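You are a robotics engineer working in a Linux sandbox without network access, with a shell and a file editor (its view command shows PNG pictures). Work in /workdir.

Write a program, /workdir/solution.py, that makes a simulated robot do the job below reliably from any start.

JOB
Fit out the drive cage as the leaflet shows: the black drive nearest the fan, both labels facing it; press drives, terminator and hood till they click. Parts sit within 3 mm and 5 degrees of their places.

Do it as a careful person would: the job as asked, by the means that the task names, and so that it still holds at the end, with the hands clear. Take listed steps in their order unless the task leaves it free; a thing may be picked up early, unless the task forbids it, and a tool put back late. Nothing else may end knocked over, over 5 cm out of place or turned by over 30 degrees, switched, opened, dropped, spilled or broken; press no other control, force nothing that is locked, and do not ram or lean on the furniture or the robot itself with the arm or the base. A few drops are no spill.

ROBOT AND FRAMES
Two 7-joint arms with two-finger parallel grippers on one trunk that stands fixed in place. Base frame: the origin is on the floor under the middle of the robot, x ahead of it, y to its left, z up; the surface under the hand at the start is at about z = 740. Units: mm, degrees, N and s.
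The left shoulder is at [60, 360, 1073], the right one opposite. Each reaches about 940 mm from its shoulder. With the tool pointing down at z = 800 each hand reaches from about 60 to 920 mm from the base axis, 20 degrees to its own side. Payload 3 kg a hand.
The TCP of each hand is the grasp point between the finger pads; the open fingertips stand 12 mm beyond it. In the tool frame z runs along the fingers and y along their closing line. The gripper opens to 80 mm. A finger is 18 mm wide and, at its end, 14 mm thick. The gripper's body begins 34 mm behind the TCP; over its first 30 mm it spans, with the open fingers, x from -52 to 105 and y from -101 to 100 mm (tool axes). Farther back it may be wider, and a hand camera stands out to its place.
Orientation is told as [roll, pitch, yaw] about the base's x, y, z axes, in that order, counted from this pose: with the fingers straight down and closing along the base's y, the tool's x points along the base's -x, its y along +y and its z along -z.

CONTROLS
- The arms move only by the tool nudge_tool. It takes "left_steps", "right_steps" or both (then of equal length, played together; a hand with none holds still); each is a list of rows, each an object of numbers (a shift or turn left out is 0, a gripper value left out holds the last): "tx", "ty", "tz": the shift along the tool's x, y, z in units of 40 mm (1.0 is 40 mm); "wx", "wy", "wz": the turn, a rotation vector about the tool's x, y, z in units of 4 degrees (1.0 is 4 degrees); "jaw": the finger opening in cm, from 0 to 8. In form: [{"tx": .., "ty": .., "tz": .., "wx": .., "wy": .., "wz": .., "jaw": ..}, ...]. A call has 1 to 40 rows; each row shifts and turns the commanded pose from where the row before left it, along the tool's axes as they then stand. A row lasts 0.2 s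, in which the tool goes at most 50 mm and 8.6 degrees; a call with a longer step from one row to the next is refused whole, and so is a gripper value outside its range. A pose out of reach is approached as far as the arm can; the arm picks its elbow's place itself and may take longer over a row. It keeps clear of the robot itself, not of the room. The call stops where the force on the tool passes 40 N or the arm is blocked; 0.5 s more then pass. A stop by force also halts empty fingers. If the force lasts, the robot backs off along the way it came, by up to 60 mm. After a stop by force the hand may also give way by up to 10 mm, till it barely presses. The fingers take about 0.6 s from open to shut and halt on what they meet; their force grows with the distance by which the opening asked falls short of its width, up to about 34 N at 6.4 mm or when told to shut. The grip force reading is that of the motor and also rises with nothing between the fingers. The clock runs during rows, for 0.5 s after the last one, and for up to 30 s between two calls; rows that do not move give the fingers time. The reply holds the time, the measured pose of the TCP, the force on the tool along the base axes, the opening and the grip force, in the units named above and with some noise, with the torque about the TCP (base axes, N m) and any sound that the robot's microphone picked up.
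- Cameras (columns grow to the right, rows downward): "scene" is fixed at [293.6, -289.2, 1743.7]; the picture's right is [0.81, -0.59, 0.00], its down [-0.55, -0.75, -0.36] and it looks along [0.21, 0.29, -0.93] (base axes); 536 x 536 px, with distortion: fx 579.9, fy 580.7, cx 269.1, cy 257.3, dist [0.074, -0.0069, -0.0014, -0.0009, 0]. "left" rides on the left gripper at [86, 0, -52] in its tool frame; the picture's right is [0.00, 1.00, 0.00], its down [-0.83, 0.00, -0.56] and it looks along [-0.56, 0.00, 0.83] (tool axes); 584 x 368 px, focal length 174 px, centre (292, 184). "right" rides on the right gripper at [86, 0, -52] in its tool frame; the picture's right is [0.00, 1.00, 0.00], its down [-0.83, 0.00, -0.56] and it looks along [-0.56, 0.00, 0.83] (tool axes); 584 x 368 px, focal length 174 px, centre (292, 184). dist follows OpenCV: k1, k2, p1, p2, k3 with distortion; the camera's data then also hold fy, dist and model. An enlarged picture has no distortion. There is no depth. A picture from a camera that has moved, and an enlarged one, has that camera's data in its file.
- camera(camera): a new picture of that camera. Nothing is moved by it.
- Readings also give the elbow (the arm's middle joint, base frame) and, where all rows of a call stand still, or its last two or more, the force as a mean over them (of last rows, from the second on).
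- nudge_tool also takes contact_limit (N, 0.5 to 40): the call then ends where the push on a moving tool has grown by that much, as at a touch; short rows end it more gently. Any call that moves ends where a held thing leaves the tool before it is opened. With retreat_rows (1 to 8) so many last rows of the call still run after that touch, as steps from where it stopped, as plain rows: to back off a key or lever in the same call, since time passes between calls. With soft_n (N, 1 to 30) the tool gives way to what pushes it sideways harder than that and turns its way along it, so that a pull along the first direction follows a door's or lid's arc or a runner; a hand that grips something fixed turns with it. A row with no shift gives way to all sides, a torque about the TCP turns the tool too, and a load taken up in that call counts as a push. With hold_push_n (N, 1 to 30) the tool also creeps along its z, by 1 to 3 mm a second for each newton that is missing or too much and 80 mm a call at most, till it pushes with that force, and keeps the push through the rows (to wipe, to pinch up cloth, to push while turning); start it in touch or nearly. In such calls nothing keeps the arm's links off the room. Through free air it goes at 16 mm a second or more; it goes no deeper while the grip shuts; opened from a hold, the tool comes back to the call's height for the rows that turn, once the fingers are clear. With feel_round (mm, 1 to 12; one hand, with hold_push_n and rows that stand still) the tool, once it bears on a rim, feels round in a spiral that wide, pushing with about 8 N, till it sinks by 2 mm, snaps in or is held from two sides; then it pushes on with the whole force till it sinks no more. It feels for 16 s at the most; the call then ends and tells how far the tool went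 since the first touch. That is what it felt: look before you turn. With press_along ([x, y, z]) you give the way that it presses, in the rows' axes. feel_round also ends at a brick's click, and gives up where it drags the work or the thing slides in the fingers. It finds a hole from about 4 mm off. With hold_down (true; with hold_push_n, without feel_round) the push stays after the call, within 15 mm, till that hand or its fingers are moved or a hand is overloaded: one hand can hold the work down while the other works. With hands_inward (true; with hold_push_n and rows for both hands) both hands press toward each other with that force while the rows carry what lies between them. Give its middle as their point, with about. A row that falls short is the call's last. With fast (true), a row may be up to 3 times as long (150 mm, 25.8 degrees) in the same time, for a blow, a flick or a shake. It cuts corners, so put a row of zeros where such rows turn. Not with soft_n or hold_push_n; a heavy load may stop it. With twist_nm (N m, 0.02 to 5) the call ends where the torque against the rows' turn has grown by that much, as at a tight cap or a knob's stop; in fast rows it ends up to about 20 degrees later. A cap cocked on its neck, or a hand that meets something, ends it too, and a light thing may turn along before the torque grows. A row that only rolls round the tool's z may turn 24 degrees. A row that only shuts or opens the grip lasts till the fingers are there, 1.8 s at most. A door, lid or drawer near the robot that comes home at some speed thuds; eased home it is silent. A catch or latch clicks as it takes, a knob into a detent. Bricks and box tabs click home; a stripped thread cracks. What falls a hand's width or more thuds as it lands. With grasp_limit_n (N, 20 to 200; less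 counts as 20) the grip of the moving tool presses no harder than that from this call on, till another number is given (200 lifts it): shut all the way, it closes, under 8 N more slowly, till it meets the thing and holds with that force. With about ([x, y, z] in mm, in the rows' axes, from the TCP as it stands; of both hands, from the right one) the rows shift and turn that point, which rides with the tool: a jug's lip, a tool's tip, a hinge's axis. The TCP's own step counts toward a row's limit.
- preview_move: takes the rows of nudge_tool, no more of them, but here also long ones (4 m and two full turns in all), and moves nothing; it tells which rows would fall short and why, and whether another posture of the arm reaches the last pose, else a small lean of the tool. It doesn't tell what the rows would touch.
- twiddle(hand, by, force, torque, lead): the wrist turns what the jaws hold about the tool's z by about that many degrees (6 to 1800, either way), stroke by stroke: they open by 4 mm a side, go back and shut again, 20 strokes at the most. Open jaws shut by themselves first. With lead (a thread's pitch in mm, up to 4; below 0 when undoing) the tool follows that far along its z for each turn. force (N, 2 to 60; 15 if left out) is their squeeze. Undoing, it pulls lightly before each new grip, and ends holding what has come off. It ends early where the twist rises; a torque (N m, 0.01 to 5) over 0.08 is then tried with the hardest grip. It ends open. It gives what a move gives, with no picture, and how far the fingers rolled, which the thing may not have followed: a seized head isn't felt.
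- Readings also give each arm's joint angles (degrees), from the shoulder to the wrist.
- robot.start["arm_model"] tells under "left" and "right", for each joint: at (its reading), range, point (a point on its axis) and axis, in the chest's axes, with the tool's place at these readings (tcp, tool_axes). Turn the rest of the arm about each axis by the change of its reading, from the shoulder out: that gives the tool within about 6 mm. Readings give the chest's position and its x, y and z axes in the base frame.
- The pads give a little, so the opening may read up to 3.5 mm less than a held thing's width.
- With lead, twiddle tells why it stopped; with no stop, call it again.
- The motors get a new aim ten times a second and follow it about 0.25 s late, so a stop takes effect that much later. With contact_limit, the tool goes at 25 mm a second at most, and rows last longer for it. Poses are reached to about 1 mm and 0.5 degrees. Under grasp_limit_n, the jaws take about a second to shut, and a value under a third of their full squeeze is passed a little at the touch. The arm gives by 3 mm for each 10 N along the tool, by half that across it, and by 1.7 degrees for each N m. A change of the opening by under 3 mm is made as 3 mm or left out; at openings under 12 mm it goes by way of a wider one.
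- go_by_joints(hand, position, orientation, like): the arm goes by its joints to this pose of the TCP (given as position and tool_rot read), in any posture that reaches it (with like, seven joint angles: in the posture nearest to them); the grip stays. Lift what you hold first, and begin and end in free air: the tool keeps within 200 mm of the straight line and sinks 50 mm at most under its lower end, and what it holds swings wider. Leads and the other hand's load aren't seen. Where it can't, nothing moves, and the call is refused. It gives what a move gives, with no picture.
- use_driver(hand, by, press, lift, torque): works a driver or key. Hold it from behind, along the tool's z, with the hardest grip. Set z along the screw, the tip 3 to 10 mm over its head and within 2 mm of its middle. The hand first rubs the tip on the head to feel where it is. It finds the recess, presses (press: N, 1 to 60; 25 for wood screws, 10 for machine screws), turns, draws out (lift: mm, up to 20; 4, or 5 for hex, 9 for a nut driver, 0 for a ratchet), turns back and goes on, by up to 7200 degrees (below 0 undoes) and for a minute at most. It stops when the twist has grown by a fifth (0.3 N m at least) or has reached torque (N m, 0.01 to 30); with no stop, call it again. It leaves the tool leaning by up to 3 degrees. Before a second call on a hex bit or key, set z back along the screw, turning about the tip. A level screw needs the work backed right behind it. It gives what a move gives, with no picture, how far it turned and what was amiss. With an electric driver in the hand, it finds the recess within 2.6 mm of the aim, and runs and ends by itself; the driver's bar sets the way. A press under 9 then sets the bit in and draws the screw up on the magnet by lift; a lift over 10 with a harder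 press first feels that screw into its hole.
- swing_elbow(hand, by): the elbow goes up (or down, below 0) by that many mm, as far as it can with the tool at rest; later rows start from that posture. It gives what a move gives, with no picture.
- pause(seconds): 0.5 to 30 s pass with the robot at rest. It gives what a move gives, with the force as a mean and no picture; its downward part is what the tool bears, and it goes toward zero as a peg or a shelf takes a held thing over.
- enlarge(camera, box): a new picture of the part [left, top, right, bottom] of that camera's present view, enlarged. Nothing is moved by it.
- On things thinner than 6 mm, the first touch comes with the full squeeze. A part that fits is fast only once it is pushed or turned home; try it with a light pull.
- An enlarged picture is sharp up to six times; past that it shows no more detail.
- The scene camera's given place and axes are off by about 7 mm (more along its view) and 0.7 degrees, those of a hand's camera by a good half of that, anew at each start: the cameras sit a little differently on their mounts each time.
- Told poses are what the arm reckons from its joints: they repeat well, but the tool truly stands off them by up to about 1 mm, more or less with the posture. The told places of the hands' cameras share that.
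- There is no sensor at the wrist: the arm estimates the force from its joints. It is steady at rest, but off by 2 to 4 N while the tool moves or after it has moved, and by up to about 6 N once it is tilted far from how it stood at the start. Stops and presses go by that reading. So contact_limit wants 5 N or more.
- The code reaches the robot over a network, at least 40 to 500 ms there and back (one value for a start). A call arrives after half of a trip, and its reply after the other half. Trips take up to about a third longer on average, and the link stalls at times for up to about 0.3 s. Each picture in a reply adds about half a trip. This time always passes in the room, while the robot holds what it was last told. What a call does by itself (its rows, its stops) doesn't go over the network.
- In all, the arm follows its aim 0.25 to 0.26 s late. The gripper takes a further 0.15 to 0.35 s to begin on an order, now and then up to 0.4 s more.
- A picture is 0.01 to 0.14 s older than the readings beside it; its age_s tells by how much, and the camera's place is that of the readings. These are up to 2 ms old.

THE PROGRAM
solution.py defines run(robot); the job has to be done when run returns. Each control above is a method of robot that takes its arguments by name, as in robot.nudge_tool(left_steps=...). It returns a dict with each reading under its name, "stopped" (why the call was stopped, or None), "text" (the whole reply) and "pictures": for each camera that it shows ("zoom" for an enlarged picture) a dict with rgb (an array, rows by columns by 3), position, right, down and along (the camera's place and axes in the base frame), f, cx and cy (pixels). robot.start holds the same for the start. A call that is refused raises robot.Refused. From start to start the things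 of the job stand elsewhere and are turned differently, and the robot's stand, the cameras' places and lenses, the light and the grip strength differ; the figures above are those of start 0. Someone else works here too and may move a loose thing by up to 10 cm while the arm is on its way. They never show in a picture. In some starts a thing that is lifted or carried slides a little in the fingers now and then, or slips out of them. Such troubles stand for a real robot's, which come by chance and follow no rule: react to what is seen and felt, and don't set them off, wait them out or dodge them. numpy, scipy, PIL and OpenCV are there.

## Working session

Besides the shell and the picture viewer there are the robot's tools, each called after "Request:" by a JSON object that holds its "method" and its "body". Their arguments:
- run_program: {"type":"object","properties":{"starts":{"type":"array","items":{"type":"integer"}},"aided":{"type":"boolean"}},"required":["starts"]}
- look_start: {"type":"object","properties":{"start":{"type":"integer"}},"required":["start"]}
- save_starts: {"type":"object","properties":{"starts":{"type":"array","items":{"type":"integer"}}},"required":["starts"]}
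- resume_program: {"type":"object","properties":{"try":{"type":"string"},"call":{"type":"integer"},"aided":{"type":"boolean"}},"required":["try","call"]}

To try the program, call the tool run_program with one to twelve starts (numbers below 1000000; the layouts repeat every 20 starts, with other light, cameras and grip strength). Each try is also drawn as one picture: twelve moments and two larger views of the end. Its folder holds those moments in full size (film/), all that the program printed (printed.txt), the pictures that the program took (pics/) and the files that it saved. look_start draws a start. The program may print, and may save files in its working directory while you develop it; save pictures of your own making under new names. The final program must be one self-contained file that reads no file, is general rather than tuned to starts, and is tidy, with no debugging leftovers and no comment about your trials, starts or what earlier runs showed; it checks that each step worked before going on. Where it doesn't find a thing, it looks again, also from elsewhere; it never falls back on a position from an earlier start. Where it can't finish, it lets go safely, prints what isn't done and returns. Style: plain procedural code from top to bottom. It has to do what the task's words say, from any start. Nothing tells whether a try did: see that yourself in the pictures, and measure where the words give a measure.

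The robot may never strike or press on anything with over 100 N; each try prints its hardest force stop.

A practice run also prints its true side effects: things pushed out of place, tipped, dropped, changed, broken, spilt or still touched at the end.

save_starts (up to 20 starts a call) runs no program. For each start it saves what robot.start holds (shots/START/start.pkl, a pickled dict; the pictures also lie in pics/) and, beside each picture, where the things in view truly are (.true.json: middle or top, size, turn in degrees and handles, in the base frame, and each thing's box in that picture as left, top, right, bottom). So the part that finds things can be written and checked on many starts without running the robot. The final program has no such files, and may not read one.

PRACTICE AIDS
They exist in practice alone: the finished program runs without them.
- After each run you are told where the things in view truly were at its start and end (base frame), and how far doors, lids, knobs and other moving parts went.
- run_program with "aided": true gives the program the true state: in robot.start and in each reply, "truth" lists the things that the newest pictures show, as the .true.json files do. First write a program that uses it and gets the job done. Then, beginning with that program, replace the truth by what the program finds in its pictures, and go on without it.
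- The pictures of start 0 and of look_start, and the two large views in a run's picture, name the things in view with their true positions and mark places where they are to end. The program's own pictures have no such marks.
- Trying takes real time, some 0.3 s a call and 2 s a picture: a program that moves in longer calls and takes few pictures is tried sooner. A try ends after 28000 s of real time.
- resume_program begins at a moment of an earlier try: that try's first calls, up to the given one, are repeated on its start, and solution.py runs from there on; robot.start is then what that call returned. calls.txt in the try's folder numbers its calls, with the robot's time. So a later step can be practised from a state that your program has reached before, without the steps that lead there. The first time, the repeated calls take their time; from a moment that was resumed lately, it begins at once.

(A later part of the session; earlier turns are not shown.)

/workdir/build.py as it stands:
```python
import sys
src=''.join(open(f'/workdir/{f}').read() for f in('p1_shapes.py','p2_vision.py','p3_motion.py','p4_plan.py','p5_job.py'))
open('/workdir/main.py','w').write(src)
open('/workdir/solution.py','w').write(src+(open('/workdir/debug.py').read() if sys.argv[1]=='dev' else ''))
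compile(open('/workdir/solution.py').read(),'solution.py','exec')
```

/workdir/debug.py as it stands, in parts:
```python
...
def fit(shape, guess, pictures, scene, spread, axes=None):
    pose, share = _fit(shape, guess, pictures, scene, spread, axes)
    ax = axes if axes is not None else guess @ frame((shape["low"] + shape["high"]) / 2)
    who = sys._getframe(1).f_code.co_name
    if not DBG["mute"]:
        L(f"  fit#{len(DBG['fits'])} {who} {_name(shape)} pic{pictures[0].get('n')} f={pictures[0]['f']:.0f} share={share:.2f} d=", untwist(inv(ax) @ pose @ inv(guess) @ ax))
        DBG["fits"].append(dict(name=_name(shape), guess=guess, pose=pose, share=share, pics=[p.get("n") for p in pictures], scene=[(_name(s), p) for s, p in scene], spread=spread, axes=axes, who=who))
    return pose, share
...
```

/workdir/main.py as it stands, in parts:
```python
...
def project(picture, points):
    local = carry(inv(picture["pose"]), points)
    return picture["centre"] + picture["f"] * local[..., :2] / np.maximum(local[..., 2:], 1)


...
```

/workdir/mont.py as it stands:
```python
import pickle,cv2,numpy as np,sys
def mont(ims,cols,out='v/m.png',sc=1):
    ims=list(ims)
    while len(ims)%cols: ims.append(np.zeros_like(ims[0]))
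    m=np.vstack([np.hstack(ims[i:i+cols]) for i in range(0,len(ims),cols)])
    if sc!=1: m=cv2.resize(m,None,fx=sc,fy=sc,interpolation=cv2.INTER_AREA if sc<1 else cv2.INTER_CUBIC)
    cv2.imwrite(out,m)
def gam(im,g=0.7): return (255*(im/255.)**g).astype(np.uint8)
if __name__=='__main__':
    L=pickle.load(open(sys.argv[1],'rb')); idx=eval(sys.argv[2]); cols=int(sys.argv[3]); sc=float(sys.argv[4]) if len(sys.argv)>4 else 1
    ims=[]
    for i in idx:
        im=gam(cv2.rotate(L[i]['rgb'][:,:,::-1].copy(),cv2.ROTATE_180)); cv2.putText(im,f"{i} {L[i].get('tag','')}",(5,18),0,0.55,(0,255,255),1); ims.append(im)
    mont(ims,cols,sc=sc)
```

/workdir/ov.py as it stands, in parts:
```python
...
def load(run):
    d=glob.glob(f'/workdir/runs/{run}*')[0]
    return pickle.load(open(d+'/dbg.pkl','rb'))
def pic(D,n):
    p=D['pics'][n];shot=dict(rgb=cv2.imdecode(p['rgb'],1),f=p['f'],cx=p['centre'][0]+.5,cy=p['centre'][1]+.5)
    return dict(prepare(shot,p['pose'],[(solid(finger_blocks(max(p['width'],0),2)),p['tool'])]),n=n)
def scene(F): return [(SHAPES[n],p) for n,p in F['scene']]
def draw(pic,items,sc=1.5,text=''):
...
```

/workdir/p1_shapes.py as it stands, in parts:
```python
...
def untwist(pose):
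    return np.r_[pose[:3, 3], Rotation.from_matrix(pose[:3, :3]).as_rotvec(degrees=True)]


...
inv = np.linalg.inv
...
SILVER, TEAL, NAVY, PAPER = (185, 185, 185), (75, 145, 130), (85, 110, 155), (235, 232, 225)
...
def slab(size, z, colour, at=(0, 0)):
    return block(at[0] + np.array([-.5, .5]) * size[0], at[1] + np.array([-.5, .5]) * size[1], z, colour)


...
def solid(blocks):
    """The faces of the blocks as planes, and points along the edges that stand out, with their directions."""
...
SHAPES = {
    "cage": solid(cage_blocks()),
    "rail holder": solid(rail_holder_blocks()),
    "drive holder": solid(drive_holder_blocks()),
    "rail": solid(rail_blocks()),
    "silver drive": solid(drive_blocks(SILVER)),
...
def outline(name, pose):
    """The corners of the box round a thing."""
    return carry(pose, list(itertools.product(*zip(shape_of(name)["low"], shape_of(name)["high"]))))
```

```bash
cd /workdir && grep -n "=====" runs/010_start17/log.txt; sed -n '/=========== silver/,$p' runs/010_start17/log.txt | cut -c1-170 | grep -v "refine\|<genexpr>" 
```

```text
44:[ 47    74] install =========== rail 1
62:[ 71   110] install =========== rail 2
80:[ 95   146] install =========== rail 3
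98:[116   183] install =========== rail 4
116:[138   216] install =========== silver drive
138:[167   272] install =========== black drive
157:[189   308] install =========== fan
177:[214   350] install =========== filter
207:[250   413] install =========== terminator
248:[294   488] install =========== terminator
283:[335   551] install =========== hood
[138   216] install =========== silver drive
[141   228]   fit#75 base_stands drive holder pic45 f=322 share=0.69 d= [-1.   -1.52  0.02  0.22  0.02 -0.04]
[150   239]   pick -> ('right', 'w', 25.9, 'F', [0.3, -1.2, -7.2], array([ -0.16,   0.  , 140.86,   0.  ,  -0.04, 180.  ]), 'sag', 1, [21, 12, -19, 124, 5, 44, -89])
[152   243]   fit#80 base_stands cage pic47 f=256 share=0.61 d= [ 0.81  2.64 -0.02 -0.01  0.    0.26]
[155   246]   fit#83 base_stands cage pic48 f=257 share=0.59 d= [-0.04 -0.15  0.06 -0.   -0.01  0.02]
[159   250]   align -> (array([ -0.32,   0.41, 152.  ,   0.23,  -0.16,   0.09]), 'sag', 0, [38, 13, -9, 104, 2, 62, -54])
[160   258]   nudge right 36 7 F [-0.3, -0.7, -2.4] w 25.9 z 902.6 TOUCH 
[160   258]   insert -> [-0.04 -0.03  1.6   0.03 -0.15  0.09]
[161   261]   nudge right 19 14 F [0.8, 0.0, -1.9] w 25.9 z 902.4 TOUCH 
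[162   264]   nudge right 19 21 F [-0.5, 0.8, -2.4] w 25.9 z 902.3 TOUCH 
[163   268]   nudge right 19 27 F [-3.0, -0.2, -3.9] w 25.9 z 901.1 TOUCH {'heard': 'snap'}
[163   268]   press -> [-0.19 -0.26  0.1  -0.07 -0.05 -0.01]
[167   272]   fit#84 base_stands cage pic49 f=288 share=0.59 d= [-0.41 -0.17 -0.06  0.03 -0.02 -0.04]
[167   272]   check -> (array([ 0.86, -0.02,  0.29,  0.01, -0.16,  0.07]), np.float64(0.7515499166346864))
[167   272] install =========== black drive
[169   275]   fit#87 base_stands drive holder pic50 f=323 share=0.60 d= [-0.14 -0.35 -0.06  0.32 -0.07  0.03]
[177   286]   pick -> ('right', 'w', 25.9, 'F', [0.2, -0.2, -6.3], array([ -0.31,   0.  , 141.37,   0.  ,   0.25, 180.  ]), 'sag', 0, [18, 2, -15, 137, 0, 41, -84])
[179   290]   fit#92 base_stands cage pic52 f=257 share=0.61 d= [ 0.28  0.3  -0.05  0.02 -0.   -0.01]
[182   293]   fit#95 base_stands cage pic53 f=258 share=0.63 d= [-0.14 -0.08 -0.11 -0.01 -0.01 -0.09]
[184   295]   align -> (array([ -0.23,  -0.13, 151.37,   0.36,  -0.37,   0.27]), 'sag', 0, [30, 7, 3, 113, -1, 60, -48])
[185   303]   nudge right 36 7 F [-1.0, 0.8, -12.5] w 25.9 z 901.7 TOUCH {'heard': 'snap'}
[185   303]   insert -> [-0.49 -0.16 -0.04  0.06 -0.07  0.26]
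[185   303]   press -> [-0.49 -0.16 -0.04  0.06 -0.07  0.26]
[189   308]   fit#96 base_stands cage pic54 f=295 share=0.67 d= [ 0.01 -0.19  0.01  0.05 -0.05 -0.01]
[189   308]   check -> (array([-0.07, -0.01,  0.18,  0.01,  0.04,  0.37]), np.float64(0.5655408128266884))
[189   308] install =========== fan
[192   316]   fit#99 base_stands rail holder pic55 f=481 share=0.82 d= [ 0.94  0.51  1.06  0.13 -0.06  0.09]
[202   330]   pick -> ('left', 'w', 29.7, 'F', [0.5, -0.3, 0.2], array([-0.  , -0.19, 94.75,  0.  ,  0.18, 90.  ]), 'sag', 1, [-26, -5, 44, 155, 8, 29, 8])
[204   334]   fit#106 base_stands cage pic58 f=315 share=0.70 d= [ 0.06 -1.81  0.4  -0.05 -0.03  0.05]
[207   337]   fit#109 base_stands cage pic59 f=324 share=0.68 d= [-0.03 -0.06  0.64  0.01 -0.05 -0.02]
[209   339]   align -> (array([ -0.29,  -0.26, 107.13,  -0.04,   0.11,   0.24]), 'sag', 16, [-8, 24, 55, 111, -23, 57, 49])
[210   345]   nudge left 26 7 F [0.3, 0.1, 1.9] w 29.7 z 880.1 TOUCH 
[210   345]   insert -> [ 0.14  0.35  0.43  0.26 -0.09 -0.15]
[214   350]   fit#110 base_stands cage pic60 f=473 share=0.80 d= [-0.17 -0.23  1.41  0.03 -0.04 -0.08]
[214   350]   check -> (array([ 0.01,  0.29, -0.54,  0.26, -0.03, -0.07]), np.float64(0.7659394837525364))
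[214   350] install =========== filter
[217   353]   fit#113 base_stands rail holder pic61 f=483 share=0.78 d= [-0.16  0.02  0.96  0.15 -0.03  0.04]
[229   370]   pick -> ('left', 'w', 29.3, 'F', [0.2, 0.6, -0.9], array([-0.  , -0.39, 94.78,  0.  , -0.18, 90.  ]), 'sag', 1, [-35, 3, 64, 148, -6, 31, 31])
[231   373]   fit#120 base_stands cage pic64 f=340 share=0.73 d= [ 0.05  0.13  0.35  0.04 -0.05  0.07]
[234   377]   fit#123 base_stands cage pic65 f=354 share=0.78 d= [-0.29  0.14  0.69 -0.04 -0.05 -0.04]
[235   378]   align -> (array([ -0.24,   0.19, 107.65,   0.43,  -0.25,  -0.03]), 'sag', 20, [-16, 25, 64, 115, -26, 57, 52])
[236   384]   nudge left 26 7 F [-0.3, 0.8, -0.4] w 29.3 z 889.3 TOUCH 
[238   389]   fit#126 base_stands cage pic66 f=354 share=0.77 d= [ 0.04  0.08  0.62 -0.01 -0.06 -0.01]
[241   392]   align -> (array([ -0.01,   0.55, 106.85,  -0.04,  -0.13,  -0.14]), 'sag', 21, [-15, 25, 63, 115, -26, 57, 52])
[242   397]   nudge left 26 7 F [1.2, 0.7, 1.2] w 29.3 z 897.9 TOUCH 
[244   402]   fit#129 base_stands cage pic67 f=352 share=0.77 d= [-0.1   0.01  0.6  -0.01 -0.04  0.01]
[245   403]   align -> (array([  0.14,  -0.28, 107.94,   0.08,  -0.13,  -0.09]), 'sag', 18, [-14, 23, 62, 115, -25, 56, 52])
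[246   409]   nudge left 26 7 F [1.9, 1.6, 0.7] w 29.3 z 879.9 TOUCH 
[246   409]   insert -> [ 0.32  0.02  0.34  0.08 -0.13 -0.09]
[250   413]   fit#130 base_stands cage pic68 f=486 share=0.85 d= [-0.04 -0.19  1.63  0.   -0.05 -0.  ]
[250   413]   check -> (array([ 0.38,  0.07,  0.27,  0.51, -0.01, -0.02]), np.float64(0.859307931901795))
[250   413] install =========== terminator
[253   423]   fit#133 base_stands drive holder pic69 f=456 share=0.57 d= [ 1.29 -0.36  0.04  0.53 -0.01  0.5 ]
[263   441]   pick -> ('right', 'w', 47.5, 'F', [0.2, -0.3, -0.8], array([  0.23,  -0.  ,  20.62,   0.  ,   0.16, 180.  ]), 'sag', 3, [25, 13, -31, 150, 10, 17, -101])
[265   445]   fit#140 base_stands cage pic72 f=347 share=0.76 d= [-0.52  1.95 -0.04  0.02  0.08  0.05]
[268   454]   fit#143 base_stands cage pic73 f=480 share=0.77 d= [-0.15 -0.44  0.33  0.11 -0.02  0.08]
[270   455]   fit#146 base_stands cage pic74 f=482 share=0.77 d= [-0.15 -0.27  0.18  0.13  0.03 -0.04]
[272   456]   fit#149 base_stands cage pic75 f=481 share=0.76 d= [ 0.19 -0.15  0.18  0.13  0.04 -0.02]
[275   459]   align -> (array([-0.09, -0.17, 15.5 ,  0.11, -0.05,  0.39]), 'sag', 1, [42, 20, -13, 143, 13, 18, -65])
[276   461]   nudge right 6 7 F [1.1, -1.1, 0.2] w 47.5 z 789.5 TOUCH 
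[278   462]   fit#152 base_stands cage pic76 f=481 share=0.76 d= [ 0.04 -0.14  0.16  0.11  0.04  0.  ]
[278   462]   align -> (array([-0.27, -0.21, 15.02,  0.13, -0.06,  0.2 ]), 'sag', 1, [42, 20, -12, 143, 13, 18, -64])
[279   463]   nudge right 5 7 F [2.2, -2.6, -1.5] w 47.5 z 788.5 TOUCH 
[281   464] TROUBLE in align the terminator does not show in the hand
[281   464] TROUBLE in insert the terminator does not show in the hand
[281   464] TROUBLE in install the terminator does not show in the hand
[281   464] put_back 
[283   469]   fit#157 base_stands drive holder pic78 f=361 share=0.63 d= [-1.28  0.63 -0.2   0.25  0.01 -0.18]
[286   478]   fit#160 base_stands drive holder pic79 f=485 share=0.66 d= [-0.17 -0.34  0.07  0.35 -0.26  0.11]
[290   482]   align -> (array([ 0.62,  0.12, 15.49, -0.06,  0.01,  0.2 ]), 'sag', 4, [21, 19, -25, 149, 14, 13, -103])
[291   483]   nudge right 5 7 F [-0.6, -4.6, 1.5] w 47.5 z 779.8 TOUCH 
[291   483]   insert -> [ 1.17  0.46  0.71  0.04 -0.09  0.21]
[294   488] install =========== terminator
[297   490]   fit#161 base_stands drive holder pic80 f=470 share=0.59 d= [ 0.53 -0.31 -0.36  0.57 -0.01 -0.22]
[307   508]   pick -> ('right', 'w', 47.5, 'F', [0.6, -0.1, 0.0], array([  0.19,  -0.  ,  20.26,   0.  ,  -0.02, 180.  ]), 'sag', 4, [29, 14, -34, 149, 13, 18, -103])
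[309   512]   fit#168 base_stands cage pic83 f=344 share=0.78 d= [ 0.28  0.13 -0.02  0.04  0.07 -0.04]
[312   521]   fit#171 base_stands cage pic84 f=477 share=0.76 d= [-0.2  -0.07  0.26  0.14 -0.    0.1 ]
[316   524]   align -> (array([-0.31,  0.45, 14.64,  0.09, -0.13,  0.33]), 'sag', 3, [48, 21, -18, 142, 16, 19, -66])
[317   526]   nudge right 5 7 F [2.6, -2.3, 0.9] w 47.5 z 788.5 TOUCH 
[319   527]   fit#174 base_stands cage pic85 f=480 share=0.76 d= [ 0.21 -0.42  0.21  0.14  0.    0.  ]
[319   527]   align -> (array([-0.17, -0.14, 14.83, -0.19, -0.58,  0.45]), 'sag', 3, [47, 21, -17, 142, 16, 19, -67])
[320   528]   nudge right 5 7 F [1.1, -1.2, -0.1] w 47.5 z 790.2 TOUCH 
[322   530]   fit#177 base_stands cage pic86 f=476 share=0.75 d= [ 0.01 -0.41  0.22  0.16  0.    0.01]
[326   533]   align -> (array([ 0.7 ,  0.23, 14.84, -0.07,  0.13, -0.07]), 'sag', 3, [46, 20, -16, 142, 17, 19, -67])
[327   535]   nudge right 5 7 F [1.8, -1.8, -0.6] w 47.5 z 787.9 TOUCH 
[327   535]   insert -> [ 0.81  0.78  6.84 -0.07  0.13 -0.07]
[328   537]   nudge right 19 14 F [1.9, -1.9, 0.6] w 47.5 z 787.4 TOUCH 
[329   539]   nudge right 19 21 F [1.4, -1.7, 1.5] w 47.5 z 787.4 TOUCH 
[330   542]   nudge right 19 27 F [1.1, -1.8, 0.0] w 47.5 z 787.1 TOUCH 
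[331   546]   nudge right 19 31 F [-0.9, -3.9, 5.6] w 47.5 z 783.6 TOUCH {'heard': 'snap'}
[331   546]   press -> [ 0.55 -0.23  2.54 -0.16 -0.17 -0.27]
[335   551]   fit#178 base_stands cage pic87 f=474 share=0.76 d= [ 0.01  0.15  0.05  0.03  0.01 -0.05]
[335   551]   check -> (array([ 0.73,  0.1 ,  2.63,  0.13, -0.45, -0.2 ]), np.float64(0.6614061286073142))
[335   551] install =========== hood
[338   563]   fit#181 base_stands drive holder pic88 f=340 share=0.76 d= [-0.28 -1.71  0.06  0.28 -0.11  0.34]
[348   579]   pick -> ('left', 'w', 12.8, 'F', [0.5, 0.4, -1.6], array([-0.73,  0.  , 48.77,  0.  ,  0.25,  0.  ]), 'sag', 31, [30, 56, 40, 82, -44, 51, -99])
[350   584]   fit#188 base_stands cage pic91 f=231 share=0.82 d= [-0.04 -2.04  0.54  0.06  0.07 -0.11]
[353   587]   fit#191 base_stands cage pic92 f=231 share=0.86 d= [ 0.48 -0.17  0.41  0.05  0.13 -0.04]
[355   589]   align -> (array([-0.26, -0.03, 37.6 ,  0.56, -0.16, -0.21]), 'sag', 10, [10, 30, 34, 99, -20, 57, -47])
[356   591]   nudge left 10 7 F [-0.4, 2.1, 1.6] w 12.8 z 928.1 TOUCH 
[356   591]   insert -> [ 0.44 -0.26  1.61  0.46 -0.16 -0.21]
[357   594]   nudge left 19 14 F [-0.2, 1.9, 2.4] w 12.8 z 928.0 TOUCH 
[358   597]   nudge left 19 21 F [-0.5, 2.4, 3.2] w 12.8 z 928.0 TOUCH 
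[359   601]   nudge left 19 27 F [-0.2, 2.2, 2.0] w 12.8 z 926.8 TOUCH {'heard': 'snap'}
[359   601]   press -> [-0.01 -0.09  0.31  0.26 -0.16 -0.01]
[363   605]   fit#192 base_stands cage pic93 f=288 share=0.88 d= [-0.03 -0.19  0.44  0.02  0.11 -0.05]
[363   605]   check -> (array([-0.09, -0.18,  0.35,  0.06, -0.02,  0.13]), np.float64(0.8548443843743047))
[364   610] end real 611 clicks 4
```

```bash
cd /workdir && sed -n '/=========== term/,$p' runs/010_start0/log.txt | cut -c1-170 | head -64
```

```text
[240   529] install =========== terminator
[243   536]   fit#135 base_stands drive holder pic68 f=446 share=0.61 d= [ 1.27 -0.54  0.16  0.52 -0.01  0.34]
[244   536]   fit#136 <genexpr> terminator pic69 f=868 share=0.73 d= [-2.26  0.64  0.01 -0.   -0.06 -0.21]
[244   536]   fit#137 <genexpr> terminator pic69 f=868 share=0.79 d= [-1.85  0.77 -0.07  0.42 -3.73 -0.23]
[247   545]   fit#138 <genexpr> terminator pic70 f=868 share=0.80 d= [-0.58 -0.2  -0.02 -0.01  0.01 -0.34]
[247   545]   fit#139 <genexpr> terminator pic70 f=868 share=0.81 d= [-0.88 -0.4  -0.33 -1.22  0.08  0.95]
[254   559]   pick -> ('right', 'w', 47.6, 'F', [-0.3, 1.6, -1.3], array([  0.15,  -0.  ,  19.71,   0.  ,  -0.33, 180.  ]), 'sag', 7, [32, 20, -36, 142, 21, 22, -107])
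[256   565]   fit#140 <genexpr> terminator pic71 f=339 share=0.54 d= [ 0.87 -0.02  0.09 -0.46 -0.82  0.52]
[256   565]   fit#141 <genexpr> terminator pic71 f=339 share=0.56 d= [ 1.03 -0.01  0.03 -0.46 -0.71  0.6 ]
[256   565]   fit#142 base_stands rail holder pic71 f=339 share=0.79 d= [ 0.07 -0.32 -0.32  0.03 -0.04 -0.09]
[259   575]   fit#143 <genexpr> terminator pic72 f=483 share=0.50 d= [ 1.47 -0.51 -0.89 -0.63  0.06  0.33]
[259   575]   fit#144 <genexpr> terminator pic72 f=483 share=0.49 d= [ 1.92  0.44  7.55 -0.29 -1.59  0.46]
[259   575]   fit#145 base_stands rail holder pic72 f=483 share=0.80 d= [-0.16 -0.49  0.36  0.12  0.03 -0.11]
[261   577]   fit#146 <genexpr> terminator pic73 f=476 share=0.51 d= [ 1.47 -0.44 -0.44 -0.76 -0.13  0.52]
[261   577]   fit#147 <genexpr> terminator pic73 f=476 share=0.52 d= [ 1.56 -0.44 -0.5  -0.76 -0.2   0.5 ]
[261   577]   fit#148 base_stands rail holder pic73 f=476 share=0.78 d= [ 0.14  0.05  0.19  0.17  0.02 -0.02]
[263   579]   fit#149 <genexpr> terminator pic74 f=468 share=0.46 d= [ 1.63 -0.54 -0.5  -0.64 -0.28  0.48]
[263   579]   fit#150 <genexpr> terminator pic74 f=468 share=0.47 d= [ 7.04  1.32  5.09 -0.62  0.05  0.58]
[263   579]   fit#151 base_stands rail holder pic74 f=468 share=0.78 d= [ 0.07  0.01  0.2   0.15  0.03 -0.01]
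[263   579]   align -> (array([-0.28,  0.14, 15.25,  0.12,  0.01,  0.02]), 'sag', 3, [60, 42, -14, 99, 15, 40, -143])
[264   582]   nudge right 5 7 F [1.3, 0.2, 0.2] w 47.6 z 792.6 TOUCH 
[264   582]   insert -> [ 1.16  0.14  1.96  0.22 -0.19 -0.18]
[270   602]   fit#152 base_stands rail holder pic75 f=336 share=0.78 d= [ 0.41 -0.53  0.19  0.08  0.04  0.03]
[271   602]   fit#153 <genexpr> terminator pic76 f=868 share=0.68 d= [-0.93 -0.57  0.01 -0.01 -0.03  0.16]
[271   602]   fit#154 <genexpr> terminator pic76 f=868 share=0.68 d= [-0.94 -0.75 -0.12 -0.89 -0.4   0.51]
[274   610]   fit#155 <genexpr> terminator pic77 f=868 share=0.80 d= [-0.26  0.02  0.   -0.01  0.01  0.02]
[274   610]   fit#156 <genexpr> terminator pic77 f=868 share=0.83 d= [-0.47 -0.01 -0.35 -0.23 -2.98  0.04]
[282   625]   pick -> ('left', 'w', 47.4, 'F', [-0.2, 0.4, -0.9], array([  0.31,  -0.  ,  19.96,   0.  ,   0.01, 180.  ]), 'sag', 3, [52, 18, -24, 137, 16, 27, -164])
[284   630]   fit#157 <genexpr> terminator pic78 f=319 share=0.51 d= [ 0.26 -0.03  0.15 -0.01 -0.48 -0.03]
[284   630]   fit#158 <genexpr> terminator pic78 f=319 share=0.56 d= [-0.3  -0.02  0.22 -0.13  2.51  0.42]
[284   630]   fit#159 base_stands cage pic78 f=319 share=0.77 d= [-0.32  1.3   0.22 -0.01  0.05 -0.14]
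[287   640]   fit#160 <genexpr> terminator pic79 f=427 share=0.55 d= [-1.73 -0.05  0.37 -0.02  1.17  0.31]
[287   640]   fit#161 <genexpr> terminator pic79 f=427 share=0.57 d= [-0.11  0.1  -0.25 -0.11  2.59  0.08]
[287   640]   fit#162 base_stands cage pic79 f=427 share=0.78 d= [-0.64 -0.23  0.58  0.12 -0.14  0.05]
[289   643]   align -> (array([ 0.22,  0.15, 14.74,  0.25,  0.18,  0.13]), 'sag', 12, [47, 62, -26, 67, 29, 57, -92])
[290   645]   nudge left 5 7 F [-1.1, -2.4, 0.4] w 47.4 z 790.5 TOUCH 
[292   646]   fit#163 <genexpr> terminator pic80 f=436 share=0.60 d= [ 0.24  0.1  -0.23 -0.32  1.86 -0.  ]
[292   646]   fit#164 <genexpr> terminator pic80 f=436 share=0.66 d= [ 0.04  0.08 -0.18 -0.27  2.73 -0.03]
[292   646]   fit#165 base_stands cage pic80 f=436 share=0.81 d= [-0.26 -0.09  0.19  0.13 -0.24 -0.05]
[294   648]   fit#166 <genexpr> terminator pic81 f=426 share=0.51 d= [-0.41  0.21  0.08  0.03 -0.01 -0.39]
[294   648]   fit#167 <genexpr> terminator pic81 f=426 share=0.55 d= [ 0.09  0.37 -0.25 -0.15  3.5   0.08]
[294   648]   fit#168 base_stands cage pic81 f=426 share=0.79 d= [ 0.01 -0.1   0.45  0.08 -0.06 -0.04]
[298   654]   align -> (array([ 0.04,  0.39, 14.91,  0.05,  0.18, -0.06]), 'sag', 12, [48, 62, -26, 67, 27, 57, -92])
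[299   656]   nudge left 5 7 F [2.3, -1.6, 0.1] w 47.4 z 788.4 TOUCH 
[299   656]   insert -> [ 0.13 -0.48  6.41 -0.05  0.18 -0.06]
[300   659]   nudge left 19 14 F [0.7, -1.0, 2.0] w 47.4 z 788.0 TOUCH 
[301   663]   nudge left 19 21 F [0.5, -1.6, 1.0] w 47.4 z 788.0 TOUCH 
[302   668]   nudge left 19 27 F [0.2, -1.1, 0.8] w 47.4 z 787.9 TOUCH 
[303   672]   nudge left 19 31 F [-0.1, -0.2, 2.6] w 47.4 z 787.4 TOUCH 
[303   672] TROUBLE in press the terminator did not click
[303   672] TROUBLE in install the terminator did not click
[303   672] put_back 
[305   677]   fit#169 <genexpr> terminator pic82 f=333 share=0.59 d= [-0.92  0.29  0.32  0.07  1.06  0.28]
[305   677]   fit#170 <genexpr> terminator pic82 f=333 share=0.61 d= [-0.65  0.31  0.22  0.11  1.58  0.47]
[305   677]   fit#171 base_stands rail holder pic82 f=333 share=0.82 d= [-0.25 -0.15 -0.05  0.   -0.01  0.02]
[308   687]   fit#172 <genexpr> terminator pic83 f=474 share=0.53 d= [-0.1   0.43  0.07 -0.27  1.41  0.16]
[308   687]   fit#173 <genexpr> terminator pic83 f=474 share=0.58 d= [ 2.    1.34  6.96 -0.26 -1.25  0.2 ]
[308   687]   fit#174 base_stands rail holder pic83 f=474 share=0.82 d= [ 0.53 -0.42  0.73  0.09  0.06 -0.2 ]
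[310   689]   fit#175 <genexpr> terminator pic84 f=472 share=0.55 d= [ 0.02  0.22 -0.22 -0.25  1.47  0.08]
[310   689]   fit#176 <genexpr> terminator pic84 f=472 share=0.51 d= [ 4.7   1.92  5.24 -0.23 -0.42  0.01]
[310   689]   fit#177 base_stands rail holder pic84 f=472 share=0.82 d= [-0.1   0.09  0.61  0.1   0.05  0.  ]
[312   691]   fit#178 <genexpr> terminator pic85 f=460 share=0.66 d= [-1.12  1.2   0.11 -0.29  0.86  0.34]
[312   691]   fit#179 <genexpr> terminator pic85 f=460 share=0.66 d= [-1.27  1.18  0.17 -0.3   1.01  0.36]
[312   691]   fit#180 base_stands rail holder pic85 f=460 share=0.84 d= [ 0.14 -0.15  0.61  0.17  0.05 -0.01]
```

View /workdir/runs/010_start17/film.png

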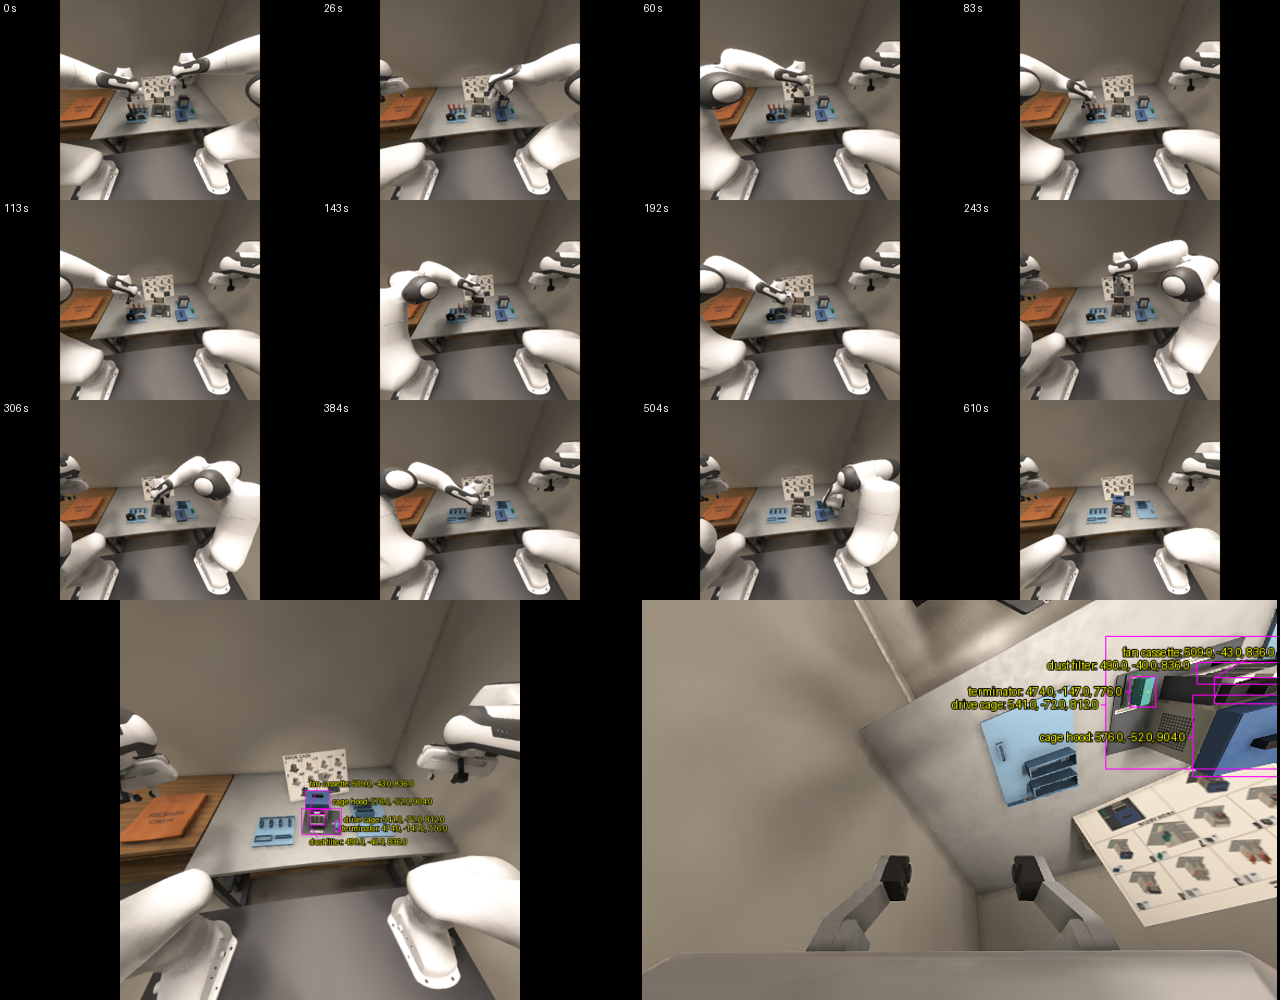

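```bash
cd /workdir && python3 - <<'E'
from ov import *
ims=[]
for run,ids in (('010_start0',[(139,),(143,),(163,165)]),('010_start17',[(150,152),(175,177),(179,178)])):
  D=load(run)
  for g in ids:
    Fs=[D['fits'][i] for i in g];P=pic(D,Fs[0]['pics'][0])
    c=project(P,outline('terminator',Fs[0]['pose'])).mean(0)
    sc=2.6 if P['f']<600 else 1.5
    im=cv2.rotate(draw(P,[(SHAPES[F['name']],F['pose'],scene(F)) for F in Fs],sc,''),cv2.ROTATE_180)
    im=cv2.getRectSubPix(im,(640,560),tuple(map(float,c*sc+(0,-40))))
    ims.append(cv2.rotate(im,cv2.ROTATE_180))
mont(ims,3)
E
```

```text
(no output)
```

View /workdir/v/m.png

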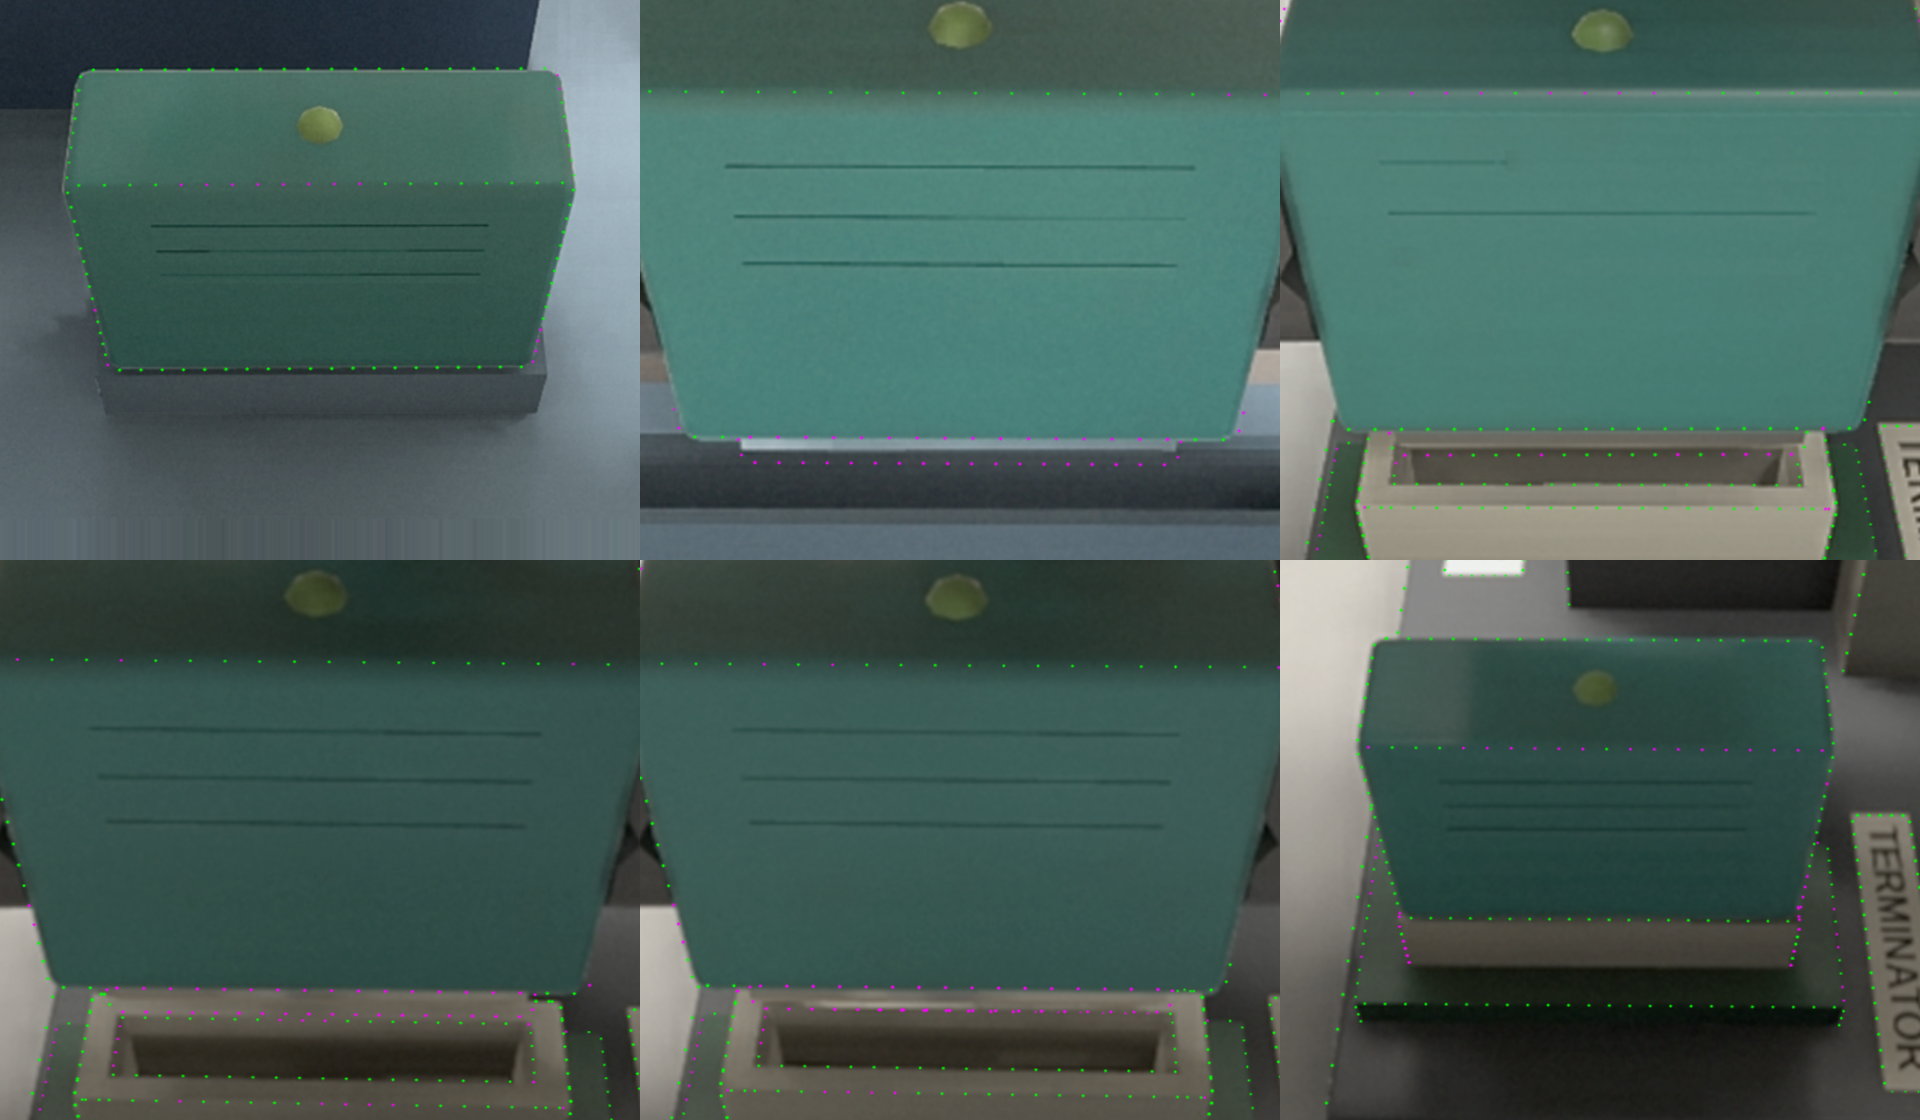

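```bash
cd /workdir && cat > RESUME <<'E'
hand='left'
def show(t,r): print(t,r[hand+'_position'],r[hand+'_tool_rot'],'F',r[hand+'_force'],'M',r[hand+'_moment'],r.get('heard'),(r['stopped'] or '')[:150],{k:v for k,v in r.items() if not k.startswith(('left','right','chest','head','stop','text','pict','truth','time'))})
show('start',robot.start)
for n in (10,20,25,30):
    r=robot.nudge_tool(left_steps=[{}]*10,hold_push_n=n);show(f'push{n}',r)
    if r.get('heard'): break
else:
    r=robot.nudge_tool(left_steps=[{'tz':-.1}]*3);show('up',r)
    r=robot.nudge_tool(left_steps=[{}]*10,hold_push_n=30,feel_round=3);show('feel',r);print(r['text'][-600:])
print([t for t in robot.camera(camera=hand)['truth'] if 'term' in t['name']])
E
python3 build.py dev
```

```text
(no output)
```

Request:
{"method": "resume_program", "body": {"try": "010_start0", "call": 303, "aided": true}}

```text
start 0: the program ran to its end; ended at 673 s after 0 calls; force stops 0; side effects: cage terminator is still touched; picture: runs/011_start0/film.png
truly, at the start (base frame, mm): drive cage middle [627.0, -92.0, 812.0], turned 69.0 degrees; guide rail middle [594.0, 268.0, 823.0], turned 91.0 degrees; guide rail middle [595.0, 216.0, 823.0], turned 91.0 degrees; guide rail middle [596.0, 164.0, 823.0], turned -89.0 degrees; guide rail middle [597.0, 112.0, 823.0], turned -89.0 degrees; fan cassette middle [507.0, 240.0, 801.0], turned -89.0 degrees; dust filter middle [509.0, 136.0, 801.0], turned -89.0 degrees; silver disk drive middle [657.0, -335.0, 828.0], turned -93.0 degrees; black disk drive middle [598.0, -331.0, 828.0], turned -93.0 degrees; terminator middle [528.0, -429.0, 771.0], turned -93.0 degrees; cage hood middle [508.0, -326.0, 777.0], turned -93.0 degrees;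 rail holder middle [558.0, 189.0, 762.0], turned -89.0 degrees; drive holder middle [572.0, -360.0, 765.0], turned -93.0 degrees; drive cage leaflet middle [898.0, 25.0, 873.0], turned -92.0 degrees
truly, at the end (base frame, mm): drive cage middle [627.0, -92.0, 812.0], turned 69.0 degrees; guide rail middle [546.0, -143.0, 833.0], turned -111.0 degrees; guide rail middle [630.0, -64.0, 833.0], turned 69.0 degrees; guide rail middle [583.0, -47.0, 833.0], turned 69.0 degrees; guide rail middle [593.0, -161.0, 833.0], turned -111.0 degrees; fan cassette middle [651.0, -128.0, 836.0], turned 69.0 degrees; dust filter middle [669.0, -135.0, 836.0], turned 69.0 degrees; silver disk drive middle [565.0, -95.0, 830.0], turned 69.0 degrees; black disk drive middle [612.0, -113.0, 830.0], turned 69.0 degrees; cage hood middle [508.0, -326.0, 777.0], turned -93.0 degrees; drive cage leaflet middle [898.0, 25.0, 873.0], turned -92.0 degrees; rail holder middle [558.0, 189.0, 762.0], turned -89.0 degrees; drive holder middle [572.0, -360.0, 765.0], turned -93.0 degrees
Traceback (most recent call last):
  File "solution.py", line 1102, in run
    exec(open("/workdir/RESUME").read(), globals(), dict(robot=robot))
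    ~~~~^^^^^^^^^^^^^^^^^^^^^^^^^^^^^^^^^^^^^^^^^^^^^^^^^^^^^^^^^^^^^^
  File "<string>", line 3, in <module>
  File "<string>", line 2, in show
NameError: name 'hand' is not defined

real s 511 pics 0 clicks None
```

```bash
cd /workdir && sed -i 's/exec(open("\/workdir\/RESUME").read(), globals(), dict(robot=robot))/globals()["robot"] = robot; exec(open("\/workdir\/RESUME").read(), globals())/' debug.py && python3 build.py dev
```

```text
(no output)
```

Request:
{"method": "resume_program", "body": {"try": "010_start0", "call": 303, "aided": true}}

```text
start 0: the program ran to its end; ended at 682 s after 4 calls; force stops 0; side effects: cage terminator is still touched; picture: runs/012_start0/film.png
truly, at the start (base frame, mm): drive cage middle [627.0, -92.0, 812.0], turned 69.0 degrees; guide rail middle [594.0, 268.0, 823.0], turned 91.0 degrees; guide rail middle [595.0, 216.0, 823.0], turned 91.0 degrees; guide rail middle [596.0, 164.0, 823.0], turned -89.0 degrees; guide rail middle [597.0, 112.0, 823.0], turned -89.0 degrees; fan cassette middle [507.0, 240.0, 801.0], turned -89.0 degrees; dust filter middle [509.0, 136.0, 801.0], turned -89.0 degrees; silver disk drive middle [657.0, -335.0, 828.0], turned -93.0 degrees; black disk drive middle [598.0, -331.0, 828.0], turned -93.0 degrees; terminator middle [528.0, -429.0, 771.0], turned -93.0 degrees; cage hood middle [508.0, -326.0, 777.0], turned -93.0 degrees; rail holder middle [558.0, 189.0, 762.0], turned -89.0 degrees; drive holder middle [572.0, -360.0, 765.0], turned -93.0 degrees; drive cage leaflet middle [898.0, 25.0, 873.0], turned -92.0 degrees
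truly, at the end (base frame, mm): drive cage middle [627.0, -92.0, 812.0], turned 69.0 degrees; guide rail middle [546.0, -143.0, 833.0], turned -111.0 degrees; guide rail middle [630.0, -64.0, 833.0], turned 69.0 degrees; guide rail middle [583.0, -47.0, 833.0], turned 69.0 degrees; guide rail middle [593.0, -161.0, 833.0], turned -111.0 degrees; fan cassette middle [651.0, -128.0, 836.0], turned 69.0 degrees; dust filter middle [669.0, -135.0, 836.0], turned 69.0 degrees; silver disk drive middle [565.0, -95.0, 830.0], turned 69.0 degrees; black disk drive middle [612.0, -113.0, 830.0], turned 69.0 degrees; terminator middle [709.0, -34.0, 774.0], turned 68.0 degrees; cage hood middle [508.0, -326.0, 777.0], turned -93.0 degrees; drive cage leaflet middle [898.0, 25.0, 873.0], turned -92.0 degrees; rail holder middle [558.0, 189.0, 762.0], turned -89.0 degrees; drive holder middle [572.0, -360.0, 765.0], turned -93.0 degrees
start [708.7, -33.5, 787.3] [0.3, 0.1, -111.5] F [-0.1, -0.2, 2.6] M [0.06, 0.03, 0.09] None stopped in row 19 (left hand): the force on the tool changed by as much as was asked; the commanded pose now lies on the row's line, as far along as t {'arm_model': {'left': {'at': [17.83, 7.61, 4.59, 108.53, -0.68, 63.9, 22.66], 'range': [[-164.0, 164.0], [-99.0, 99.0], [-164.0, 164.0], [6.0, 174.0], [-164.0, 164.0], [-33.0, 179.0], [-209.0, 119.0]], 'point': [[60.0, 360.0, 0.0], [60.0, 360.0, 0.0], [99.8, 347.2, 313.2], [175.4, 316.0, 302.3], [527.4, 169.9, 207.4], [527.4, 169.9, 207.4], [608.6, 136.0, 100.4]], 'axis': [[0.0, 0.0, -1.0], [0.3061, 0.952, 0.0], [-0.126, 0.0405, -0.9912], [0.3807, 0.9247, -0.0106], [-0.8286, 0.3461, 0.4401], [0.3855, 0.9227, 0.0001], [0.0001, -0.0002, 1.0]], 'slides': [False, False, False, False, False, False, False], 'tcp':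 [608.6, 136.0, 0.4], 'tool_axes': [[-1.0, 0.0003, 0.0001], [0.0003, 1.0, 0.0002], [-0.0001, 0.0002, -1.0]]}, 'right': {'at': [2.05, -12.58, -0.68, 126.41, -0.17, 66.15, 1.44], 'range': [[-164.0, 164.0], [-99.0, 99.0], [-164.0, 164.0], [6.0, 174.0], [-164.0, 164.0], [-33.0, 179.0], [-209.0, 119.0]], 'point': [[60.0, -360.0, 0.0], [60.0, -360.0, 0.0], [-8.8, -362.5, 308.4], [71.7, -360.6, 326.4], [456.2, -351.0, 246.7], [456.2, -351.0, 246.7], [544.2, -348.8, 139.8]], 'axis': [[0.0, 0.0, 1.0], [-0.0357, 0.9994, 0.0], [-0.2177, -0.0078, 0.976], [-0.0242, 0.9997, 0.0026], [0.9145, 0.0232, -0.404], [-0.0254, 0.9997, -0.0001], [0.0004, -0.0001, -1.0]], 'slides': [False, False, False, False, False, False, False], 'tcp': [544.2, -348.8, 39.8], 'tool_axes': [[-1.0, -0.0003, -0.0004], [-0.0003, 1.0, -0.0001], [0.0004, -0.0001, -1.0]]}}}
push10 [708.9, -33.4, 787.4] [0.0, -0.2, -111.5] F [-1.8, 0.8, 11.0] M [-0.05, -0.05, 0.03] None  {}
push20 [708.9, -33.4, 787.3] [0.1, -0.2, -111.5] F [-6.6, 3.7, 19.9] M [0.0, -0.02, 0.03] None  {}
push25 [708.9, -33.6, 783.5] [-0.1, -0.1, -111.5] F [-7.7, 4.7, 24.6] M [0.15, 0.07, -0.09] snap  {'heard': 'snap'}
[{'name': 'terminator', 'centre': [709.0, -34.0, 774.0], 'size': [16.0, 48.0, 39.0], 'yaw': 68.0, 'tilt': 0, 'foot_top_z': [755.0, 794.0]}]
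real s 17 pics 0 clicks None
```

```bash
cd /workdir && rm RESUME && cat > t.py <<'E'
from ov import *
np.set_printoptions(precision=2,suppress=True,linewidth=200)
sets=[]
for run in ('010_start0','010_start17'):
    D=load(run);F=[(i,f) for i,f in enumerate(D['fits']) if f['name']=='terminator' and f['spread'][2]==.05]
    for (i,a),(j,b) in zip(F,F[1:]):
        if b['pics'][0]==a['pics'][0]+1 and j==i+2:
            P=[pic(D,a['pics'][0]),pic(D,b['pics'][0])];sets.append((P,b))
for h,w,l in ((30,15.5,47.4),(29,15.2,47.4),(29.3,15.6,47.6),(30,15,47.4)):
  sh=solid(slab((w,l),(0,h),TEAL)+slab((6,40),(-6,0),SILVER))
  print(h,w,l)
  for P,b in sets:
    pose,share=fit(sh,b['pose'],P,scene(b),(2,2,2,.05,.05,1))
    print('  ',f'{share:.2f}',pose[2,3]-740,untwist(inv(b['pose'])@pose))
E
python3 t.py
```

```text
30 15.5 47.4
   0.73 20.228987358572226 [ 0.71  0.12  0.46 -0.   -0.    0.21]
   0.74 33.72813452932655 [ 0.33 -0.01  0.28 -0.01 -0.01  0.  ]
   0.66 33.90602344298429 [ 0.44  0.11  0.39 -0.   -0.02  0.06]
   0.70 33.913966965298755 [ 0.44  0.04  0.39 -0.01 -0.02  0.17]
   0.70 33.82907489349225 [ 0.52 -0.03  0.42 -0.01  0.    0.24]
   0.72 20.31262735599205 [ 1.22  0.28  1.02 -0.    0.    0.29]
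   0.69 20.273074358000713 [ 1.12  0.06  0.62  0.01 -0.02  0.23]
29 15.2 47.4
   0.72 21.327747576592515 [ 0.82  0.1   1.56 -0.   -0.    0.1 ]
   0.63 35.03810432143723 [ 0.73  0.    1.59 -0.   -0.06 -0.  ]
   0.57 34.684717281753365 [ 0.16  0.07  1.17 -0.01 -0.02 -0.22]
   0.61 35.280346267483765 [ 0.92  0.07  1.76 -0.01 -0.06  0.22]
   0.65 35.202264625164275 [ 0.98 -0.01  1.79 -0.01 -0.05  0.28]
   0.72 21.560882135954444 [ 1.45  0.29  2.25  0.   -0.   -0.07]
   0.71 21.599742828988497 [ 1.31  0.07  1.94  0.01 -0.   -0.18]
29.3 15.6 47.6
   0.71 20.849439920151326 [ 0.65  0.14  1.09  0.   -0.02  0.11]
   0.70 34.28736757162335 [ 0.32  0.01  0.84 -0.   -0.03  0.01]
   0.62 34.55121347228214 [ 0.54  0.15  1.04 -0.   -0.03  0.1 ]
   0.67 34.54227211239868 [ 0.52  0.08  1.02 -0.01 -0.04  0.14]
   0.68 34.40247800414329 [ 0.59 -0.01  1.   -0.   -0.02  0.21]
   0.70 20.901077473022383 [ 1.13  0.3   1.61  0.   -0.01 -0.02]
   0.71 20.277901615223982 [ 0.28 -0.02  0.68  0.    0.04  0.35]
30 15 47.4
   0.79 20.754433151599187 [1.09 0.14 0.96 0.   0.   0.17]
   0.72 34.21631256755961 [ 0.61 -0.    0.77 -0.   -0.03  0.04]
   0.65 33.810900611636725 [ 0.23  0.06  0.3  -0.01 -0.02 -0.12]
   0.69 34.15490854405425 [ 0.59  0.04  0.63 -0.01 -0.04  0.1 ]
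   0.72 34.28931525003327 [ 0.8  -0.02  0.88 -0.01 -0.03  0.16]
   0.75 20.76880924280192 [ 1.58  0.28  1.45 -0.    0.01  0.29]
   0.70 20.80269066450262 [ 1.48  0.08  1.12  0.01 -0.    0.21]
```

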